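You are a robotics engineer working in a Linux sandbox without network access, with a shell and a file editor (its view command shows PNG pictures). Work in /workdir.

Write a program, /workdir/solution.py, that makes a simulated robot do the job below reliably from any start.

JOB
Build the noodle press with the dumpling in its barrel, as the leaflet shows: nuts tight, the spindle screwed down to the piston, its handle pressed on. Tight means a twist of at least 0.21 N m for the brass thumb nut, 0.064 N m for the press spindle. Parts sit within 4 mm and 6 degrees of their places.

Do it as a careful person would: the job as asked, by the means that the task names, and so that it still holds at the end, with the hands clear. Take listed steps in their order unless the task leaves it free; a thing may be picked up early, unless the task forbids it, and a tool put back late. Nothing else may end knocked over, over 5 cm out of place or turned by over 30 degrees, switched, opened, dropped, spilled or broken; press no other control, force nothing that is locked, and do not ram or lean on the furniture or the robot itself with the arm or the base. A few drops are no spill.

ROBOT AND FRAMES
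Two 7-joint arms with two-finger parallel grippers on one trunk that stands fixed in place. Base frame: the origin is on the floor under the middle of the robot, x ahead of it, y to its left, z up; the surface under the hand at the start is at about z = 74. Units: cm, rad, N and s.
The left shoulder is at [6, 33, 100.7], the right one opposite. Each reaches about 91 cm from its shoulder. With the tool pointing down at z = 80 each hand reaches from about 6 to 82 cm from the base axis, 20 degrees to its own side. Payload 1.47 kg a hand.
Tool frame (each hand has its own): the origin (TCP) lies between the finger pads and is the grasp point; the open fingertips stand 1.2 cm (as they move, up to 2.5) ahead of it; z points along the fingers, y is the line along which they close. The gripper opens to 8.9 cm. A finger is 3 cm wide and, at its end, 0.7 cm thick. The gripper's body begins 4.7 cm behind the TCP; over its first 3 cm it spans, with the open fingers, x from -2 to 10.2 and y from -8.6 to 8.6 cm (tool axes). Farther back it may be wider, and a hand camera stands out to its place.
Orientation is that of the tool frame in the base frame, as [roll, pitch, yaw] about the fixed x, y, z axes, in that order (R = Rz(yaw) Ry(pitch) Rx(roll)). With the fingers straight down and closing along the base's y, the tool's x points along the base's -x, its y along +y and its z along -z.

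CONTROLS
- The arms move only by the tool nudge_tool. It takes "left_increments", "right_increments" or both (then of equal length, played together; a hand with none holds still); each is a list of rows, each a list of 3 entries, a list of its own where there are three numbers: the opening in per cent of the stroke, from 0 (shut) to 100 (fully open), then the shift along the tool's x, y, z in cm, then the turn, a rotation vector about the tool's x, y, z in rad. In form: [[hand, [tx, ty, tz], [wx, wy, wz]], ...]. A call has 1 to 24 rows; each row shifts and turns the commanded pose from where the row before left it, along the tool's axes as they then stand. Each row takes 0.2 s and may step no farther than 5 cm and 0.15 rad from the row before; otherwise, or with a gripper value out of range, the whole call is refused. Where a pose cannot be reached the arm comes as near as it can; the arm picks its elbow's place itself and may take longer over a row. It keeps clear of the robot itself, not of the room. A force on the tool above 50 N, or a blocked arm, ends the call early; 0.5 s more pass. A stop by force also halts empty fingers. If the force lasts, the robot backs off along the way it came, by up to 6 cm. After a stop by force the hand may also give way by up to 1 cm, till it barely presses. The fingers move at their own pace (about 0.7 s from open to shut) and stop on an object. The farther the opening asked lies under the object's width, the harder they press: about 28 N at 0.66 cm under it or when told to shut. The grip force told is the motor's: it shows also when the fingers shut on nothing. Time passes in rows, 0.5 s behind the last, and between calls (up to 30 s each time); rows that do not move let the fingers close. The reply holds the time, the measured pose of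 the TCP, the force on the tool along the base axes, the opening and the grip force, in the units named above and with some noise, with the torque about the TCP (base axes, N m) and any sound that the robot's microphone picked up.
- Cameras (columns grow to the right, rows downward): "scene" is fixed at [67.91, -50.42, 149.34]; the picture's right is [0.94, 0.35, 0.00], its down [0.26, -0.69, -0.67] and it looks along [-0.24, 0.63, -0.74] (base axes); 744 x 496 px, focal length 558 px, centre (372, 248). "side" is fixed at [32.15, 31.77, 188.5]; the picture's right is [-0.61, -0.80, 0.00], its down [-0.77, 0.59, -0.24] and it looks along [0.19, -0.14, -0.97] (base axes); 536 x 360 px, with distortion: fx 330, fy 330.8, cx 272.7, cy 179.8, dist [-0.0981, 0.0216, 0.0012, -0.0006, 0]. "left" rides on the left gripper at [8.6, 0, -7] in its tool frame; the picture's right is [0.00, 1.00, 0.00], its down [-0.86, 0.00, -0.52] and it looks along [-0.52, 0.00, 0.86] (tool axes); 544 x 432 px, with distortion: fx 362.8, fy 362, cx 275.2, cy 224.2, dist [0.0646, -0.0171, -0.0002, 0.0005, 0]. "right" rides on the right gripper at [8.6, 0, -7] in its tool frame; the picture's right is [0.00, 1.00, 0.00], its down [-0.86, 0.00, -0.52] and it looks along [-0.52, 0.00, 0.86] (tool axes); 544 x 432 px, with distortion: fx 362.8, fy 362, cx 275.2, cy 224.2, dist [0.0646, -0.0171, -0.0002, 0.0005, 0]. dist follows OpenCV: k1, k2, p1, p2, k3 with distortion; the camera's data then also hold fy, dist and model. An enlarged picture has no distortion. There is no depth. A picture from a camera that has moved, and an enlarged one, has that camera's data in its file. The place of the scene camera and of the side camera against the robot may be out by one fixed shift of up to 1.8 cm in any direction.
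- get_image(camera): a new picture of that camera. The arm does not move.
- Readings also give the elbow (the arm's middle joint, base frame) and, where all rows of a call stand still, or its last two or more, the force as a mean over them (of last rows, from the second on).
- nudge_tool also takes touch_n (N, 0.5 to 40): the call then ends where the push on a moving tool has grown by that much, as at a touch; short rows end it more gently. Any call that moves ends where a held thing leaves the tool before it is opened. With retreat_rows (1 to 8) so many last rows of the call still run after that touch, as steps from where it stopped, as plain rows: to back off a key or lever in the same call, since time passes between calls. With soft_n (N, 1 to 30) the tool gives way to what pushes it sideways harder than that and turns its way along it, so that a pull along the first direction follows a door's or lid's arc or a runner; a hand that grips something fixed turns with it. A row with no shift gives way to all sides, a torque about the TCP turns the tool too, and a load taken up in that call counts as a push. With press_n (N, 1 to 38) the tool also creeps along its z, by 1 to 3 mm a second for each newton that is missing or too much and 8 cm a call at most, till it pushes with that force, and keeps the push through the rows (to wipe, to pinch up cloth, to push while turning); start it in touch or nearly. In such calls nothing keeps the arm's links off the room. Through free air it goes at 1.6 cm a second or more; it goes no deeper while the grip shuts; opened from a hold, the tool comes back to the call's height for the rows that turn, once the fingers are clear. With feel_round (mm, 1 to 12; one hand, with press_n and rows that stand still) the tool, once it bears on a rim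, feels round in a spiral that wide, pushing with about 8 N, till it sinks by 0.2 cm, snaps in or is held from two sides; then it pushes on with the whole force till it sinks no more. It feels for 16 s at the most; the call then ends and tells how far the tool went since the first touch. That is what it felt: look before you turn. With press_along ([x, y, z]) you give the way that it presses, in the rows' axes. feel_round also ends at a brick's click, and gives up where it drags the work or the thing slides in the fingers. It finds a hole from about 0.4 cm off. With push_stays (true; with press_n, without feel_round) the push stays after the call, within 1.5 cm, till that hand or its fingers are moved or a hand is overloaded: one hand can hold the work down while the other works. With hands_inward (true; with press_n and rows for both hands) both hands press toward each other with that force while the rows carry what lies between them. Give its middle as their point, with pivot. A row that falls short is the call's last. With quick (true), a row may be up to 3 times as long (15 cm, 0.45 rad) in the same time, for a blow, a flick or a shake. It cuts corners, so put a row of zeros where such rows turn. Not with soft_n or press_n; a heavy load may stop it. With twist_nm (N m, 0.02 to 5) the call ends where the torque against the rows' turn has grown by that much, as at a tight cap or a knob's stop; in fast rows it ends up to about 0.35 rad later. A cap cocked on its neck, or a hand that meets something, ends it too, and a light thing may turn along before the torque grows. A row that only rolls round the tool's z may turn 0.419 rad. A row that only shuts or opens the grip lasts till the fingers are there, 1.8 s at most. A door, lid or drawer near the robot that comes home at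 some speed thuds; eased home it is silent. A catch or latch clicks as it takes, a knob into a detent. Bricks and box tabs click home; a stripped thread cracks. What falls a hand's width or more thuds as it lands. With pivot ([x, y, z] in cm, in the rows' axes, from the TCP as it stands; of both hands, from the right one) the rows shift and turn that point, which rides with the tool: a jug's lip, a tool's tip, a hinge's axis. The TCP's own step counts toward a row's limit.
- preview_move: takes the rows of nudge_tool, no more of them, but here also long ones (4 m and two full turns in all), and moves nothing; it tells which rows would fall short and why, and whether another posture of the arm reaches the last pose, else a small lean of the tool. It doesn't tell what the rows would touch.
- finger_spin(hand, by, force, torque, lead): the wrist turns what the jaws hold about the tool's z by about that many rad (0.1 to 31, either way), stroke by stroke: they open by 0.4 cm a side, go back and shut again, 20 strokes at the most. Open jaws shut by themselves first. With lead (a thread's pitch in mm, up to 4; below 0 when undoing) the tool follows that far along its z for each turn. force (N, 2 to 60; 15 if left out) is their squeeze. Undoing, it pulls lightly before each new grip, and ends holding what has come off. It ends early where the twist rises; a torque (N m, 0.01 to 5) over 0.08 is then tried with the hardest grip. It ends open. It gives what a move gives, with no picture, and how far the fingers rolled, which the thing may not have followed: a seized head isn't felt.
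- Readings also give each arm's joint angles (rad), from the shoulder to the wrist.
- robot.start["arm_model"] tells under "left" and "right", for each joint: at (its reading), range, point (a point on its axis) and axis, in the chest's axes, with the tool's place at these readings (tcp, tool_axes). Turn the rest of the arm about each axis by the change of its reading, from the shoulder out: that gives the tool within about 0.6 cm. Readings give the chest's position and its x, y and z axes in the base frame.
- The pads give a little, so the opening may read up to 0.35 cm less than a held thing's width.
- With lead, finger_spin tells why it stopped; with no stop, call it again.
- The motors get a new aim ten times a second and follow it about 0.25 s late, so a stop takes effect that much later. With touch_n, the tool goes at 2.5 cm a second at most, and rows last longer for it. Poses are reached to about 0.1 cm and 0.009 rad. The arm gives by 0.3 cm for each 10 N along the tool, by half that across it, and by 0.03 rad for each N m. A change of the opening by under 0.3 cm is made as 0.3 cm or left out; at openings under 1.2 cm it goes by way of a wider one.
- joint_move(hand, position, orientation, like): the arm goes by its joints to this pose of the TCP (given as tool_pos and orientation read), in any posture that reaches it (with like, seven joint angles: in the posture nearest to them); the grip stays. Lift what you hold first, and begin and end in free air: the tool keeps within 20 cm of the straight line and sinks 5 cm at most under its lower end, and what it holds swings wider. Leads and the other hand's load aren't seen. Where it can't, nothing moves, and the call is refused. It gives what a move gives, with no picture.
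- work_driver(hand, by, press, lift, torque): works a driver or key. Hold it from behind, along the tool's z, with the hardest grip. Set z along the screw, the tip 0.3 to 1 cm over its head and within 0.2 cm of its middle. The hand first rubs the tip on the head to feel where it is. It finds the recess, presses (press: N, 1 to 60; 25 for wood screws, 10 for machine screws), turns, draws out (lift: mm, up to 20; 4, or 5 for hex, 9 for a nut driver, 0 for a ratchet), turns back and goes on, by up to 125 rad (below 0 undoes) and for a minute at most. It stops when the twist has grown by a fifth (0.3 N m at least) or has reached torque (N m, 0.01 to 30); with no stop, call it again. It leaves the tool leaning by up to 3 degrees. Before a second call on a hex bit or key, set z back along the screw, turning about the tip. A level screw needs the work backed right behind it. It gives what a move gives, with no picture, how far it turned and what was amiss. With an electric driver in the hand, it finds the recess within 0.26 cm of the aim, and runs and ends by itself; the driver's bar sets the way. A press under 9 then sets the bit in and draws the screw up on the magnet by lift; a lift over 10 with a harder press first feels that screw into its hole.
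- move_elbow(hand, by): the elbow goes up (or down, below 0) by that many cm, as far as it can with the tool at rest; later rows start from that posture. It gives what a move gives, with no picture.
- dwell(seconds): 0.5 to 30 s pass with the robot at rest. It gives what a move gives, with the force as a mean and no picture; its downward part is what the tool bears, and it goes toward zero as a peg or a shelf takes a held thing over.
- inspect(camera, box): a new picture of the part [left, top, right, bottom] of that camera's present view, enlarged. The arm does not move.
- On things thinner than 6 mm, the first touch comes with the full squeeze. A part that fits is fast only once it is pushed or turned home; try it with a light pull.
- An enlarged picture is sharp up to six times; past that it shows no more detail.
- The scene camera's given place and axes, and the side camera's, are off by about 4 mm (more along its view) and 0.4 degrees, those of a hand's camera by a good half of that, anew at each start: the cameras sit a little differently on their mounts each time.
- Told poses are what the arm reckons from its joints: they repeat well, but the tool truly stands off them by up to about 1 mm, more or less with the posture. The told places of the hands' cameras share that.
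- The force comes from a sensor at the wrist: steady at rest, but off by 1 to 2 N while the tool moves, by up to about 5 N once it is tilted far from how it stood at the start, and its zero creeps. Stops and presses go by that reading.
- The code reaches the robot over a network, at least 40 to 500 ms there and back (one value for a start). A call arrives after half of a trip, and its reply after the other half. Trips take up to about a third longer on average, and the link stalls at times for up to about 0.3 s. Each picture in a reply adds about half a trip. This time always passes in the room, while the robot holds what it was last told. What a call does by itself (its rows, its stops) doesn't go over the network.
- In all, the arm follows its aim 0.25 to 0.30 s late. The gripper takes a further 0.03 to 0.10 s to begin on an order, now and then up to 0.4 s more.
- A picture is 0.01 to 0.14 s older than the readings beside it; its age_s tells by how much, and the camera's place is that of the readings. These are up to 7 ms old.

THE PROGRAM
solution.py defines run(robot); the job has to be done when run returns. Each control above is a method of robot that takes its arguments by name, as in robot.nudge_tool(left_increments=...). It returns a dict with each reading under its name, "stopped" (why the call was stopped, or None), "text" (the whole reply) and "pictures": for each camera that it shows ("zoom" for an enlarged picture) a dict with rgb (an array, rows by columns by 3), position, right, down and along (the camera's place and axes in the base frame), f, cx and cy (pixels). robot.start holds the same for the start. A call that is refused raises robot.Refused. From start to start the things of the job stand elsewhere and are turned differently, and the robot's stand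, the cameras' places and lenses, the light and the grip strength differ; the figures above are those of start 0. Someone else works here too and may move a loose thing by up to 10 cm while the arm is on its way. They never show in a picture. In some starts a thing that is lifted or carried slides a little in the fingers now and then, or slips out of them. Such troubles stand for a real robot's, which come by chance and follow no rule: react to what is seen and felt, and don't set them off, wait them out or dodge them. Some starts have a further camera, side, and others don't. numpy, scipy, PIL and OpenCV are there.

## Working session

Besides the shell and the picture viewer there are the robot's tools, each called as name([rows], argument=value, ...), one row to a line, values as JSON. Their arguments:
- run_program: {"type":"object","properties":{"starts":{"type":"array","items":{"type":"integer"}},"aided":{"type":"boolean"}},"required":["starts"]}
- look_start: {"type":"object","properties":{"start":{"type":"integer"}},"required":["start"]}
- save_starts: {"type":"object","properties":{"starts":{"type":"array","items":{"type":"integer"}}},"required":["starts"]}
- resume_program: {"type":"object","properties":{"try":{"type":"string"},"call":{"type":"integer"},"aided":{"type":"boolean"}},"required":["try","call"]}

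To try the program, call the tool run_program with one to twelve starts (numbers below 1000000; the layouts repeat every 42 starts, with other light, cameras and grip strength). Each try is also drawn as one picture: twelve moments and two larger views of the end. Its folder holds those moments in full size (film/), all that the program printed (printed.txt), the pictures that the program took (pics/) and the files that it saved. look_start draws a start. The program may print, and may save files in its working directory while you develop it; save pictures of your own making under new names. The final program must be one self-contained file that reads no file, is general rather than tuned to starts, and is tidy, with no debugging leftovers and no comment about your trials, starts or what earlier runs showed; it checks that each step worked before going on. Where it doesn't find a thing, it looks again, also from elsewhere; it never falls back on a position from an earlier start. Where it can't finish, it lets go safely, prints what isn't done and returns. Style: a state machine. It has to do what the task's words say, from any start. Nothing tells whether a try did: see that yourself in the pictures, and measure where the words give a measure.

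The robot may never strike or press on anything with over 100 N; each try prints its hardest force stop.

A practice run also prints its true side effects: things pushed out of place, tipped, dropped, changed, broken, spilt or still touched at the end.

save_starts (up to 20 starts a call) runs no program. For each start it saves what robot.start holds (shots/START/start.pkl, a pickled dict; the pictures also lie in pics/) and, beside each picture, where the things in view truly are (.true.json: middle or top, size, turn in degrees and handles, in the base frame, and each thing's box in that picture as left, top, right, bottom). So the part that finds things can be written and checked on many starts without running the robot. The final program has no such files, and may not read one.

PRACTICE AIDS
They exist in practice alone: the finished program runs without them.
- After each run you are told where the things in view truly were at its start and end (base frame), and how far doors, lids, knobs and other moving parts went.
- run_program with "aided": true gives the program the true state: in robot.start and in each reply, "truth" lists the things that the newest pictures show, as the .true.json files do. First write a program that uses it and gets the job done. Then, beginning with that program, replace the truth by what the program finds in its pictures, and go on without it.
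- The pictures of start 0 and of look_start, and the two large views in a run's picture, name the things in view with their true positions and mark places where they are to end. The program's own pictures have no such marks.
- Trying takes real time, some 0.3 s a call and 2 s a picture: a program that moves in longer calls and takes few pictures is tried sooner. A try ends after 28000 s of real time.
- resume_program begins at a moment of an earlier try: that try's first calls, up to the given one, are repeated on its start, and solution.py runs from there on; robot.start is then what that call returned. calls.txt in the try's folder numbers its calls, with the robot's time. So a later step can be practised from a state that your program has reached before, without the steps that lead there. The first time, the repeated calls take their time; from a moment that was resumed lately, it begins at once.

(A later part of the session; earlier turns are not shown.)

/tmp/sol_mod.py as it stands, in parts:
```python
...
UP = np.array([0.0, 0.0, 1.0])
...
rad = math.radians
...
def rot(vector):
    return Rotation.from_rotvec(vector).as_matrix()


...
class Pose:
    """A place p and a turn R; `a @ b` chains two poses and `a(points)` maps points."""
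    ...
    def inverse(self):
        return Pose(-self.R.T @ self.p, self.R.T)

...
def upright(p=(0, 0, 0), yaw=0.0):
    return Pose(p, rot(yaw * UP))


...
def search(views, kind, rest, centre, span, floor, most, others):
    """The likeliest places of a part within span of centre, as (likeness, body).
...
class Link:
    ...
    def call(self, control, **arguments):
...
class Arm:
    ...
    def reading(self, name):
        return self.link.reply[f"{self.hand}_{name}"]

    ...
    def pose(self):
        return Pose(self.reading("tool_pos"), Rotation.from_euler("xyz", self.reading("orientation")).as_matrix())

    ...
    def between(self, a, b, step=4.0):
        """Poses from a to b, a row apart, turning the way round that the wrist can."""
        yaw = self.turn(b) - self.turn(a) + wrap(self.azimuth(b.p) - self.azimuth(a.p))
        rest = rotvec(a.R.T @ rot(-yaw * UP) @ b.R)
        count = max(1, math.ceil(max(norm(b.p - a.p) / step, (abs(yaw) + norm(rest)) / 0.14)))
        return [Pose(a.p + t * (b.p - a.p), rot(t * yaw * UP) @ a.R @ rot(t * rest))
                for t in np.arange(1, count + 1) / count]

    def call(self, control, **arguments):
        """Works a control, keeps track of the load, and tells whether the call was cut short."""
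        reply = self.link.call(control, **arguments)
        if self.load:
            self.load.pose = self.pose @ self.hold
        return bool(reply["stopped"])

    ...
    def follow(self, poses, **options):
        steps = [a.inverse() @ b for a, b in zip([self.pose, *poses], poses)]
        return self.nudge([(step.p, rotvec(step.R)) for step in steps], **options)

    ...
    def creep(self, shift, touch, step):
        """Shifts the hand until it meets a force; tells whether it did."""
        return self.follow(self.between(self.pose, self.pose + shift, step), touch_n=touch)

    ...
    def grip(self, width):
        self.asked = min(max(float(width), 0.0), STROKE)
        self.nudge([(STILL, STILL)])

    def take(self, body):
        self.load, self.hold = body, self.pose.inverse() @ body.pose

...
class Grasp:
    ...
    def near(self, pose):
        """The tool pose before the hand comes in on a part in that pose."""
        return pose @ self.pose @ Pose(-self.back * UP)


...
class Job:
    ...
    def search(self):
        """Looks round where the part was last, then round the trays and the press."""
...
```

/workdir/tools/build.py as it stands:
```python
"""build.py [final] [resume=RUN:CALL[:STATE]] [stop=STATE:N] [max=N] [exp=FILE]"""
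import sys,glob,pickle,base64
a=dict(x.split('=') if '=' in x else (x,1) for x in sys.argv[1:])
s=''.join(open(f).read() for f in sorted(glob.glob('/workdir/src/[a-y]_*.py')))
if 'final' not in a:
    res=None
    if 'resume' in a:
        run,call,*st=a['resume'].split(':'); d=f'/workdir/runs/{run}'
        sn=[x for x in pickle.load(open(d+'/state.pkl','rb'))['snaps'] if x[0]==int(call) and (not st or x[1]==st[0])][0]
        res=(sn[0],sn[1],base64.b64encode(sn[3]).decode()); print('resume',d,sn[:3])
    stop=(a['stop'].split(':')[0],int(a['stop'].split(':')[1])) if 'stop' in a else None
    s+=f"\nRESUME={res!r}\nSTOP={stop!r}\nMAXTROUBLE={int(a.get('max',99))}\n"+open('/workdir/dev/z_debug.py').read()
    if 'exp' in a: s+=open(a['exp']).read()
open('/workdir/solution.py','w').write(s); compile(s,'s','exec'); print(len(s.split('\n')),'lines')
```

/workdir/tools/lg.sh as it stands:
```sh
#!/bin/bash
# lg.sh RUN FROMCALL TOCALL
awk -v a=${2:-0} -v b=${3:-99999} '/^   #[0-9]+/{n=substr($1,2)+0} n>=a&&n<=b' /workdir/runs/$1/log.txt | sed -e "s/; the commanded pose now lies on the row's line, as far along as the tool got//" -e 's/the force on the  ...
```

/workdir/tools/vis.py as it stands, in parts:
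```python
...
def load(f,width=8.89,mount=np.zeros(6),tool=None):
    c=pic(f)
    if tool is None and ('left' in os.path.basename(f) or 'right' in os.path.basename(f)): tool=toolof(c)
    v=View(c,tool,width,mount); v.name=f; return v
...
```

View /tmp/o.png

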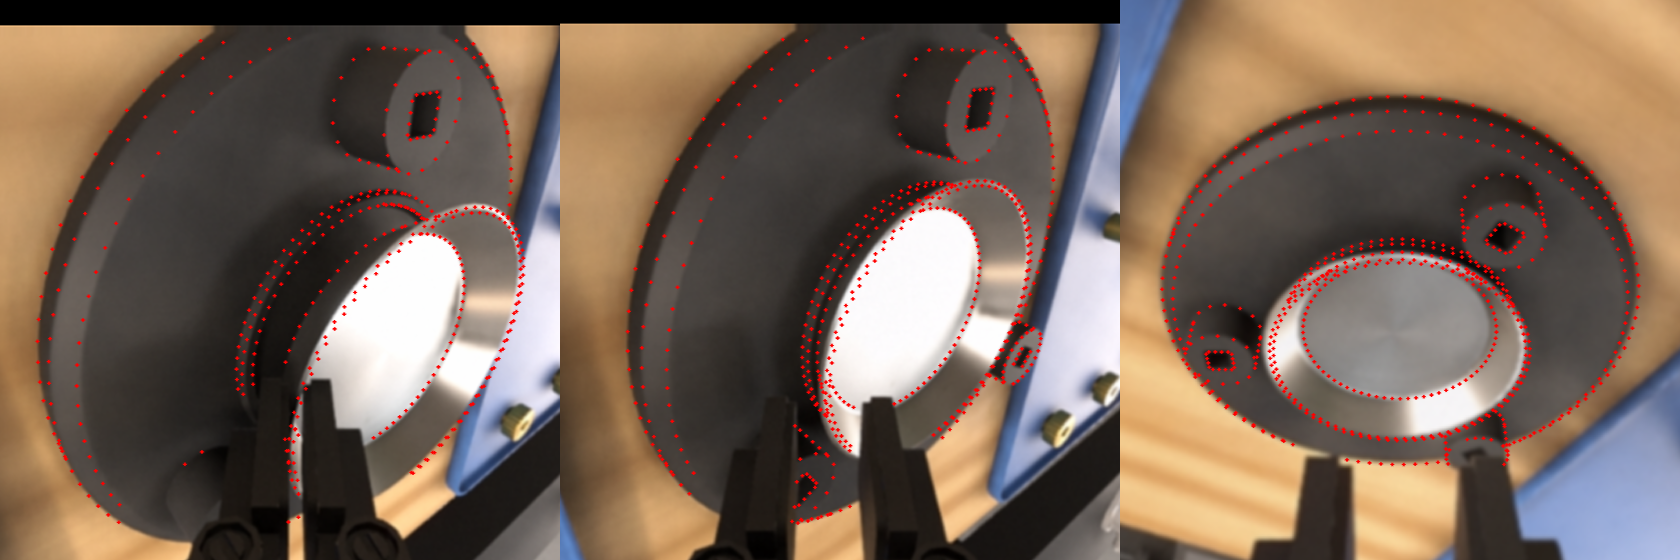

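```bash
cd /workdir; python3 - <<'E'
import re,glob
for d in sorted(glob.glob('/workdir/runs/032_*')):
    L=open(d+'/log.txt').read().split('\n'); out=[]
    for i,l in enumerate(L):
        if l.startswith('SCREW'):
            j=next(k for k in range(i+1,len(L)) if L[k] and not L[k].startswith(' '))
            C=[x for x in L[i:j] if x.startswith('   #') and 'get_i' not in x]
            tz=lambda x: float(re.search(r' t\[([^]]*)\]',x).group(1).split()[2]); z=lambda x: float(re.search(r' p\[([^]]*)\]',x).group(1).split()[2])
            stops=sum('stopped' in x for x in C)
            k=len(C)-3; T=[]
            while ' nudge 1 ' in C[k] and len(T)<11 and float(re.search(r' g([-\d.]+)',C[k]).group(1))>5: T.append(tz(C[k])); k-=1
            out.append(f"{l.split()[1][0]}({len(C)}c,{stops}s) idle {tz(C[k])} {T[::-1]} {L[j][:7] if not L[j].startswith(('CHOOSE')) else ''}")
    print(d[-11:],' | '.join(out))
E
```

```text
/032_start1 n(61c,1s) idle 0.01 [0.01, 0.26, 0.2, 0.11, 0.22, 0.41]  | n(60c,1s) idle 0.01 [0.0, 0.23, 0.14, 0.08, 0.33]  | n(61c,1s) idle -0.01 [-0.04, 0.23, 0.15, 0.09, 0.36]  | s(39c,1s) idle 0.0 [0.0, 0.1, 0.41] 
032_start10 n(58c,1s) idle 0.0 [0.01, 0.05, 0.34]  | n(58c,1s) idle 0.01 [-0.08, 0.21, 0.38]  | n(57c,1s) idle 0.01 [0.0, 0.05, 0.36]  | s(39c,1s) idle 0.01 [0.01, 0.1, 0.12, 0.33] 
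032_start11 n(57c,1s) idle 0.0 [-0.01, 0.11, 0.35]  | n(62c,1s) idle -0.02 [0.02, 0.23, 0.17, 0.08, 0.21, 0.34]  | n(59c,1s) idle -0.03 [0.03, 0.01, 0.34]  | s(40c,1s) idle -0.01 [-0.01, 0.09, 0.1, 0.31] 
032_start12 n(60c,1s) idle -0.01 [-0.01, 0.24, 0.18, 0.06, 0.25, 0.38]  | n(61c,1s) idle 0.0 [0.0, 0.24, 0.16, 0.05, 0.27, 0.42]  | n(62c,1s) idle 0.01 [-0.04, 0.25, 0.16, 0.07, 0.27, 0.41]  | s(41c,1s) idle -0.01 [-0.06, 0.07, 0.09, 0.46] 
032_start15 n(59c,1s) idle 0.0 [0.0, 0.26, 0.18, 0.05, 0.33]  | n(61c,1s) idle 0.01 [0.03, 0.28, 0.19, 0.12, 0.26, 0.39]  | n(61c,1s) idle -0.03 [0.09, 0.2, 0.11, 0.03, 0.3]  | s(40c,1s) idle 0.01 [0.04, 0.13, 0.12, 0.58] 
/032_start2 n(59c,1s) idle -0.01 [0.0, 0.25, 0.17, 0.06, 0.27]  | n(60c,1s) idle -0.01 [-0.01, 0.17, 0.05, 0.23, 0.34]  | n(64c,1s) idle 0.01 [0.02, 0.25, 0.18, 0.07, 0.33]  | s(40c,1s) idle -0.01 [0.0, 0.08, 0.09, 0.48] 
/032_start3 
032_start31 n(57c,1s) idle -0.01 [-0.01, 0.03, 0.33]  | n(61c,1s) idle -0.01 [-0.03, 0.24, 0.14, 0.05, 0.31]  | n(62c,1s) idle -0.01 [0.05, 0.26, 0.16, 0.09, 0.24, 0.38]  | s(40c,1s) idle -0.02 [-0.03, 0.09, 0.09, 0.11, 0.48] 
/032_start5 
/032_start6 n(60c,1s) idle 0.0 [0.03, 0.26, 0.2, 0.1, 0.26, 0.39]  | n(61c,1s) idle 0.02 [0.02, 0.26, 0.16, 0.07, 0.32]  | n(61c,1s) idle 0.02 [0.01, 0.27, 0.2, 0.08, 0.3]  | s(40c,1s) idle 0.0 [-0.01, 0.09, 0.1, 0.34] 
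/032_start8 n(60c,1s) idle 0.01 [0.01, 0.28, 0.21, 0.03, 0.26, 0.37]  | n(60c,1s) idle 0.0 [0.02, 0.25, 0.18, 0.07, 0.33]  | n(62c,1s) idle 0.01 [0.03, 0.26, 0.19, 0.05, 0.24, 0.43]  | s(41c,1s) idle -0.01 [0.06, 0.12, 0.12, 0.48] 
/032_start9 n(60c,1s) idle -0.01 [-0.01, 0.25, 0.18, 0.11, 0.21, 0.36]  | n(57c,1s) idle -0.02 [-0.01, 0.36]  | n(62c,1s) idle 0.03 [0.06, 0.29, 0.21, 0.08, 0.24, 0.4]  | s(41c,1s) idle -0.02 [-0.03, 0.06, 0.09, 0.07, 0.25] 
```

```bash
cd /workdir; for r in 032_start1 032_start9 032_start6; do awk '/^SEAT handle/{f=1} f' runs/$r/log.txt | sed -e "s/; the commanded pose.*got//" -e 's/the force on the tool changed by as much as was asked/TOUCH/' -e 's/ q\[[^]]*\]//; s/ t\[[^]]*\]//; s/  */ /g; s/(\(left\|right\) hand)//' | grep -v get_i | cut -c1-150 | head -24; echo; done
```

```text
SEAT handle call 656 t 1424 
 #657 [1425.9] L nudge 2 {'touch_n': 7} p[ 56.07 10.2 104.67] f[-0.3 -0.9 -0.9] w2.2 g28.1 
 #658 [1428.8] L nudge 16 {'touch_n': 5} p[ 56.12 10.3 104.06] f[ 0. 0.4 -0.2] w2.2 g28.1 stopped in row 10 : TOUCH
 #659 [1430.4] L nudge 2 {'touch_n': 7} p[ 56.21 10.11 104.68] f[-0.5 -0.6 -0.9] w2.2 g28.3 
 #660 [1433.0] L nudge 16 {'touch_n': 5} p[ 56.23 10.11 104.21] f[-0.5 -0.4 0.3] w2.2 g28.5 stopped in row 9 : TOUCH
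 #661 [1434.5] L nudge 2 {'touch_n': 7} p[ 55.94 10.24 104.53] f[-0.1 -0.6 -0.8] w2.2 g27.6 
 #662 [1437.0] L nudge 15 {'touch_n': 5} p[ 55.93 10.26 104.22] f[-0.1 -0.6 0. ] w2.2 g28.4 stopped in row 8 : TOUCH
 #663 [1438.5] L nudge 2 {'touch_n': 7} p[ 56.17 10.37 104.52] f[-0.2 -0.5 -1.3] w2.2 g27.5 
 #664 [1442.3] L nudge 15 {'touch_n': 5} p[ 56.18 10.35 103.14] f[-0.5 -0.5 1. ] w2.2 g27.9 
 #665 [1446.4] L nudge 15 {'touch_n': 19} p[ 56.16 10.31 102.89] f[-0.4 -0.3 0.9] w2.2 g28.5 heard: snap | stopped in row 15 : TOUCH
 gap 0.01
RELEASE handle call 665 t 1446 
 #666 [1447.7] L nudge 1 p[ 56.16 10.31 102.88] f[-0.3 -0.5 -0.2] w3.97 g0.1 
 #667 [1449.2] L nudge 3 p[ 56.12 10.48 106.89] f[-0.3 -0.6 -0.4] w3.97 g0.0 
CHECK handle call 667 t 1449 
 #669 [1451.6] L nudge 5 p[ 55.25 6.35 114.46] f[-0.3 -0.4 -0.3] w3.97 g0.0 
 track foot+ d[-0.03 -0. -0. ] r[0. 0. 0.13] -> [56.18 10.04 74. ] yaw -0.2 like 0.65
 fit handle d[ 0. -0. 0.12] r[-0.71 -2.16 -0. ] -> [56.15 10.1 99.62] top [ 56.06 10.13 102.08] yaw -0.2 like 0.56
CHOOSE call 670 t 1452 
FINISH call 670 t 1452 
 #671 [1459.5] L nudge 20 p[ 44.03 59.08 109.92] f[-0.5 -0.6 0. ] w3.97 g0.0 

SEAT handle call 643 t 1421 
 #644 [1422.7] L nudge 2 {'touch_n': 7} p[ 46.39 20.01 104.67] f[ 0.7 0.2 -0.3] w2.18 g28.5 
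 #645 [1425.6] L nudge 16 {'touch_n': 5} p[ 46.34 20. 104.12] f[0.4 0.8 0.1] w2.18 g28.4 stopped in row 10 : TOUCH
 #646 [1427.2] L nudge 2 {'touch_n': 7} p[ 46.48 20. 104.73] f[ 0.5 0.2 -0.3] w2.18 g28.0 
 #647 [1429.8] L nudge 16 {'touch_n': 5} p[ 46.52 20.04 104.24] f[0.8 0.7 1. ] w2.18 g27.9 stopped in row 8 : TOUCH
 #648 [1431.4] L nudge 2 {'touch_n': 7} p[ 46.22 20.02 104.69] f[ 0.7 0.1 -0.1] w2.18 g27.8 
 #649 [1435.5] L nudge 16 {'touch_n': 5} p[ 46.24 20.01 103.36] f[2.8 2.3 1.2] w2.18 g27.4 
 #650 [1439.3] L nudge 17 {'touch_n': 19} p[ 46.26 20.02 102.98] f[0.4 1.1 2. ] w2.18 g27.7 heard: snap | stopped in row 14 : TOUCH
 gap 0.01
RELEASE handle call 650 t 1439 
 #651 [1440.6] L nudge 1 p[ 46.17 19.96 102.96] f[0.5 0.5 0.7] w3.98 g0.1 
 #652 [1442.1] L nudge 3 p[ 46.17 20.02 107.01] f[0.7 0.5 0.3] w3.98 g0.1 
CHECK handle call 652 t 1442 
 #654 [1444.8] L nudge 5 p[ 45.82 16.37 114.44] f[0.8 0.4 0.6] w3.98 g0.1 
 track foot+ d[ 0.01 -0.03 -0. ] r[ 0. 0. -0.22] -> [46.33 20.02 74. ] yaw -0.2 like 0.60
 fit handle d[-0. -0.13 0.34] r[-1.46 -1.18 -0. ] -> [46.33 19.91 99.84] top [ 46.28 19.98 102.31] yaw -0.2 like 0.57
CHOOSE call 655 t 1445 
FINISH call 655 t 1445 
 #656 [1452.5] L nudge 19 p[ 44.16 59.03 110.01] f[0.5 0.3 0.5] w3.98 g0.0 

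SEAT handle call 644 t 1296 
 #645 [1297.3] L nudge 2 {'touch_n': 7} p[ 53.79 9.77 104.59] f[-0.6 1.1 -2.6] w2.19 g27.9 
 #646 [1301.0] L nudge 15 {'touch_n': 5} p[ 53.8 9.8 103.18] f[-0.7 2.2 0.8] w2.19 g28.2 
 #647 [1305.0] L nudge 16 {'touch_n': 19} p[ 53.75 9.84 102.82] f[-2.2 3.8 0.3] w2.19 g28.3 heard: snap | stopped in row 16 : TOUCH
 gap -0.07
RELEASE handle call 647 t 1305 
 #648 [1306.1] L nudge 1 p[ 53.79 9.72 102.8 ] f[-0.5 0.8 -1.7] w3.96 g0.1 
 #649 [1307.4] L nudge 3 p[ 53.73 9.35 106.8 ] f[-0.1 1.1 -1.8] w3.96 g0.1 
CHECK handle call 649 t 1307 
 #651 [1309.5] L nudge 5 p[ 52.77 6.44 114.46] f[-0.4 1. -1.8] w3.96 g0.1 
 track foot+ d[ 0.02 -0.03 -0. ] r[ 0. 0. -0.25] -> [53.76 10.04 74. ] yaw -2.3 like 0.61
 fit handle d[0. 0.01 0.06] r[-1.41 -1.21 0. ] -> [53.79 10.04 99.56] top [ 53.74 10.1 102.03] yaw -2.3 like 0.55
CHOOSE call 652 t 1310 
FINISH call 652 t 1310 
 #653 [1316.8] L nudge 20 p[ 44.02 58.95 109.85] f[-0.3 1. -1.8] w3.96 g0.0 
```

```bash
cd /workdir; cat runs/032_start12/printed.txt; tools/lg.sh 032_start12 72 135 | sed 's/ q\[[^]]*\]//; s/ t\[[^]]*\]//; s/ r\[[^]]*\]//; s/ w0.7[0-9] g2[0-9.]*//; s/{touch_n: \([0-9]*\)}/T\1/; s/stopped in row//' | grep -v "track foot" | cut -c1-130 | awk 'NR<26 || /TRUE|^[A-Z]|gap|track leg|fit/' | head -90
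```

```text
  (call 74, SEAT)
leg: it does not go in
  long seat leg (call 94)
  jump leg [ 0.3   0.72 -0.  ] in ALIGN (call 130)
  (call 131, ALIGN)
leg: the right hand fell short: stopped in row 9 (right hand): the force on the tool changed by as much as was asked; the commanded pose now lies on the row's line, as far along as the tool got
  (call 242, REACH)
piston: it is not where it was
  jump sleeve [-0.02 -0.01 -1.41] in ALIGN (call 306)
  long seat handle (call 695)
The noodle press is built.
clock 1525.1 calls 712 left to do 0
 #72 [177.5] L nudge 16 T5 p[57.69 15.63 93.57] f[2.4 0.2 -1.8]  11 : TOUCH
 #73 [179.3] L nudge 2 T7 p[57.8 15.7 94.41] f[1. 0.1 -1.2] 
 #74 [182.5] L nudge 17 T5 p[57.78 15.73 93.57] f[1.1 0.3 -1.7]  12 : TOUCH
TROUBLE it does not go in
RECOVER leg call 74 t 182 
 #75 [184.4] L nudge 5 p[57.78 15.73 97.29] f[-0.3 -0.3 -1.6] 
GAUGE leg call 75 t 184 
 #76 [185.8] L nudge 3 p[58.27 18.21 97.08] f[-0.2 -0.2 -1.5] 
 #77 [191.5] L nudge 24 T5 p[58.33 18.22 94.34] f[0.1 -0.4 -2.] 
 #78 [194.8] L nudge 24 T5 p[58.37 18.19 93.48] f[-0.2 -0.4 -0.4]  13 : TOUCH
 #79 [196.1] L nudge 2 p[58.27 18.23 98.57] f[-0.2 -0.4 -2.1] 
ALIGN leg call 79 t 196 
 #80 [197.8] L nudge 4 p[54.19 15.11 98.91] f[-0.1 -0.2 -1.9] 
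 TRUE press leg [54.5, 14.9, 90.8] -87.0 1 [80.8, 100.7]
 track leg d[0.36 -0.09 0.03] -> [54.7 14.81 80.86] yaw -0.1 like 0.67
 #82 [202.8] L nudge 16 T7 p[58.17 15.29 96.11] f[-0.2 -0.8 -2.] 
 TRUE press leg [58.4, 15.1, 88.0] -86.0 1 [78.0, 98.0]
 track leg d[-0.03 -0.02 -0.01] -> [58.57 15.14 78.04] yaw 0.3 like 0.61
SEAT leg call 83 t 203 
 #84 [204.8] L nudge 2 T7 p[58.15 15.26 95.77] f[-0.4 0.3 -2.] 
 #85 [208.4] L nudge 16 T5 p[58.19 15.22 94.97] f[0.2 -0.2 -0.6]  14 : TOUCH
 #86 [210.1] L nudge 2 T7 p[58.27 15.28 95.76] f[-0.2 -0.2 -2.1] 
 #87 [213.4] L nudge 15 T5 p[58.33 15.2 94.96] f[0.2 -0.4 -0.3]  12 : TOUCH
 #88 [215.1] L nudge 2 T7 p[57.94 15.34 95.73] f[-0.2 -0.1 -1.9] 
 #89 [218.0] L nudge 15 T5 p[57.97 15.32 95.26] f[0. -0.5 0.2]  11 : TOUCH
 gap -0.01
RELEASE leg call 94 t 232 
CHECK leg call 96 t 236 
 TRUE press leg [58.4, 15.1, 85.4] -89.0 0 [75.5, 95.4]
 TRUE press leg [58.4, 15.1, 85.4] -89.0 0 [75.5, 95.4]
 fit leg d[-0.01 0.02 -0.07] -> [58.45 15.11 75.43] top [58.5 15.06 95.33] yaw 0.1 like 0.74
CHOOSE leg call 99 t 238 
REACH leg call 99 t 238 left lean 15 facing 330->150 
 TRUE press leg [62.2, -11.0, 84.4] -90.0 0 [74.5, 94.4]
 track leg d[0.16 0.02 0.] -> [62.29 -10.95 74.5] yaw 0.0 like 0.61
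 TRUE press leg [62.2, -11.0, 84.4] -90.0 0 [74.5, 94.4]
 track leg d[0.02 -0.03 0.] -> [62.31 -10.98 74.5] yaw 0.0 like 0.63
GRASP leg call 104 t 246 
ALIGN leg call 107 t 255 
 TRUE press leg [50.6, 21.5, 90.6] -150.0 0 [80.7, 100.6]
 track leg d[0.08 0.04 -0.01] -> [50.69 21.47 80.61] yaw -59.9 like 0.63
 TRUE press leg [47.7, 21.3, 88.1] -150.0 0 [78.1, 98.0]
 track leg d[-0.01 0.06 0.01] -> [47.81 21.27 78.11] yaw -59.9 like 0.66
SEAT leg call 111 t 262 
 gap -0.05
RELEASE leg call 114 t 273 
CHECK leg call 116 t 276 
 TRUE press leg [47.6, 21.3, 85.4] -150.0 0 [75.5, 95.4]
 TRUE press leg [47.6, 21.3, 85.4] -150.0 0 [75.5, 95.4]
 fit leg d[-0.01 0.05 -0.02] -> [47.67 21.35 75.48] top [47.68 21.22 95.38] yaw 120.0 like 0.59
CHOOSE leg call 119 t 279 
REACH leg call 119 t 279 right lean 0 facing 0->180 
 TRUE press leg [62.2, -18.5, 84.4] -90.0 0 [74.5, 94.4]
 track leg d[-0.05 -0.04 0.] -> [62.1 -18.53 74.5] yaw 0.0 like 0.38
 TRUE press leg [62.2, -18.5, 84.4] -90.0 0 [74.5, 94.4]
 track leg d[0.02 0.06 0.] -> [62.12 -18.47 74.5] yaw 0.0 like 0.42
GRASP leg call 125 t 293 
ALIGN leg call 128 t 302 
 TRUE press leg [47.7, 8.9, 89.0] -30.0 0 [79.0, 98.9]
 track leg d[0.3 0.72 -0.] -> [47.93 9.57 80.71] yaw 60.1 like 0.28
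TROUBLE the right hand fell short:  9 : TOUCH
RECOVER leg call 131 t 309 
GAUGE leg call 132 t 310 
```

```bash
cd /workdir; grep -l "not in the fingers\|left the tool" runs/0[23]*/log.txt | while read f; do awk -v r=$f '/^[A-Z]/&&!/^TROUBLE/{st=$1" "$2} /left the tool/&&st!~/dumpling|RELEASE|SCREW/{print r, st, $0}' $f; done | sed 's/ q\[[^]]*\]//; s/ t\[[^]]*\]//; s/  */ /g; s/runs\///; s/\/log.txt//; s/; the comm.*//; s/(\(left\|right\) hand)//' | cut -c1-220; grep -B3 "not in the fingers" runs/03*/log.txt | grep -v "^--" | sed 's/ q\[[^]]*\]//; s/ t\[[^]]*\]//; s/  */ /g; s/runs\///; s/\/log.txt//; s/; the comm.*//; s/(\(left\|right\) hand)//' | cut -c1-190 | grep -v "030_start3\|032_start1[-:]\|032_start11"
```

```text
030_start25 GRASP piston #237 [431.2] R nudge 5 p[ 58.84 -23.13 83.9 ] f[0. 0. 0.8] w0.0 g22.7 stopped in row 5 : the held thing left the tool
032_start2 GRASP handle #629 [1276.4] L nudge 5 p[71.63 38.28 81.06] f[0.9 0. 0.6] w0.0 g21.4 stopped in row 5 : the held thing left the tool
032_start2 GRASP handle TROUBLE the left hand fell short: stopped in row 5 : the held thing left the tool
033_start3 GRASP dish #36 [109.5] L nudge 5 p[51.18 51.66 80.95] f[-0.1 0. 0.2] w0.0 g22.5 stopped in row 5 : the held thing left the tool
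030_start25- #235 [428.4] R nudge 11 {'touch_n': 7} p[ 58.83 -23.1 80.32] f[0.2 0.3 0.9] w3.44 g0.0 
030_start25- #236 [429.6] R nudge 1 p[ 58.84 -23.09 80.35] f[0.7 0.1 1.3] w1.6 g28.4 
030_start25- #237 [431.2] R nudge 5 p[ 58.84 -23.13 83.9 ] f[0. 0. 0.8] w0.0 g22.7 stopped in row 5 : the held thing left the tool
030_start25:TROUBLE it is not in the fingers
033_start3- #34 [106.2] L nudge 8 {'touch_n': 7} p[51.24 51.66 77.47] f[0.1 0. 0.3] w1.56 g0.1 
033_start3- #35 [107.7] L nudge 1 p[51.23 51.69 77.49] f[-0.1 -0.1 0.4] w0.42 g26.1 
033_start3- #36 [109.5] L nudge 5 p[51.18 51.66 80.95] f[-0.1 0. 0.2] w0.0 g22.5 stopped in row 5 : the held thing left the tool
033_start3:TROUBLE it is not in the fingers
033_start6-GRASP leg call 495 t 863 
033_start6- #496 [867.6] L nudge 19 {'touch_n': 7} p[77.24 24.14 90.69] f[-0.6 0.6 -1.3] w3.0 g0.0 stops so far: 1, the hardest at 50 N
033_start6- #497 [869.0] L nudge 1 p[77.22 24.15 90.67] f[-0.7 0.6 -1.2] w0.0 g22.9 stops so far: 1, the hardest at 50 N
033_start6:TROUBLE it is not in the fingers
```

```bash
cd /workdir; cat > dev/x2.py <<'E'

def experiment(job):
    import json
    arm, step, link = job.arm, job.step, job.link
    rng = np.random.default_rng(int(link.reply['clock'] * 1000))
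    out = open('exp.txt', 'w')
    def truth():
        T = link.reply.get('truth', [])
        f = [t for t in T if t['name'].endswith('foot')]
        if not f: return None
        f = f[0]; near = [t for t in T if t['name'].split()[-1] in ('dish', 'leg') and np.hypot(*(np.array(t['centre']) - f['centre'])[:2]) < 10]
        near.sort(key=lambda t: t['name'])
        return [round(link.reply['clock'], 1)] + [[*t['centre'], t['yaw'], t['tilt']] for t in [f] + near]
    def fpose(T): return upright([*T[1][:2], 74], rad(T[1][3]))
    link.call('get_image', camera='scene'); T0 = truth()
    F0, seat0 = fpose(T0), arm.pose
    tip0 = arm.load.pose.p.copy(); arm.load = None
    try:
      for k in range(85):
        v = k % 4; rec = dict(k=k, v=v, lean=job.plan.take.lean)
        if k:
            T = truth()
            if not T or len(T) < 4: link.call('get_image', camera='scene'); T = truth()
            if len(T) < 4 or T[3][4] > 3 or T[1][4] > 0: break
            M = fpose(T) @ F0.inverse(); seat = M @ seat0; tip = M(tip0); near = seat @ Pose(-step.back * UP)
            arm.follow([*arm.between(arm.pose, near), *arm.between(near, seat, 2.5)])
            arm.follow([seat])
            arm.grip(0)
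            if arm.width < 0.5: break
            seat = arm.pose
            d = np.r_[rng.normal(0, 0.05, 2), 0]; r = rng.normal(0, [0.005, 0.005, 0.02]); rec['d'], rec['r'] = d.round(2).tolist(), (r * 57.3).round(1).tolist()
            goal = Pose(tip + d, rot(r)) @ Pose(-tip) @ seat
            way = [seat + 0.9 * UP, goal + 0.9 * UP]
            if v in (0, 3):
                arm.follow(way + [goal + 0.3 * UP]); rec['stop'] = arm.creep(-(1.7 if v == 3 else 1.0) * UP, 14 if v == 3 else 4, 0.1)
            else:
                h = 0.1 if v == 1 else 0.4
                arm.follow(way + [goal + (0.9 + h) / 2 * UP, goal + h * UP])
            rec['dz'] = round(arm.pose.p[2] - seat.p[2], 2)
        rec['f'], rec['t'] = arm.reading('ft_force'), arm.reading('ft_torque')
        S = [truth()]
        arm.asked = 4.5
        arm.follow([arm.pose, *arm.between(arm.pose, arm.pose @ Pose(-step.back * UP), 2.5)]); S.append(truth())
        for _ in range(12):
            if S[-1] and S[-2] and S[-1][1:3] == S[-2][1:3]: break
            link.call('dwell', seconds=0.5); S.append(truth())
        rec['S'] = S
        print(json.dumps(rec), file=out, flush=True)
    except Trouble as e: print(e)
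    print('cycles', k, 'clock', link.reply['clock'])
E
python3 tools/build.py stop=RELEASE:17 exp=dev/x2.py
```

```text
1792 lines
```

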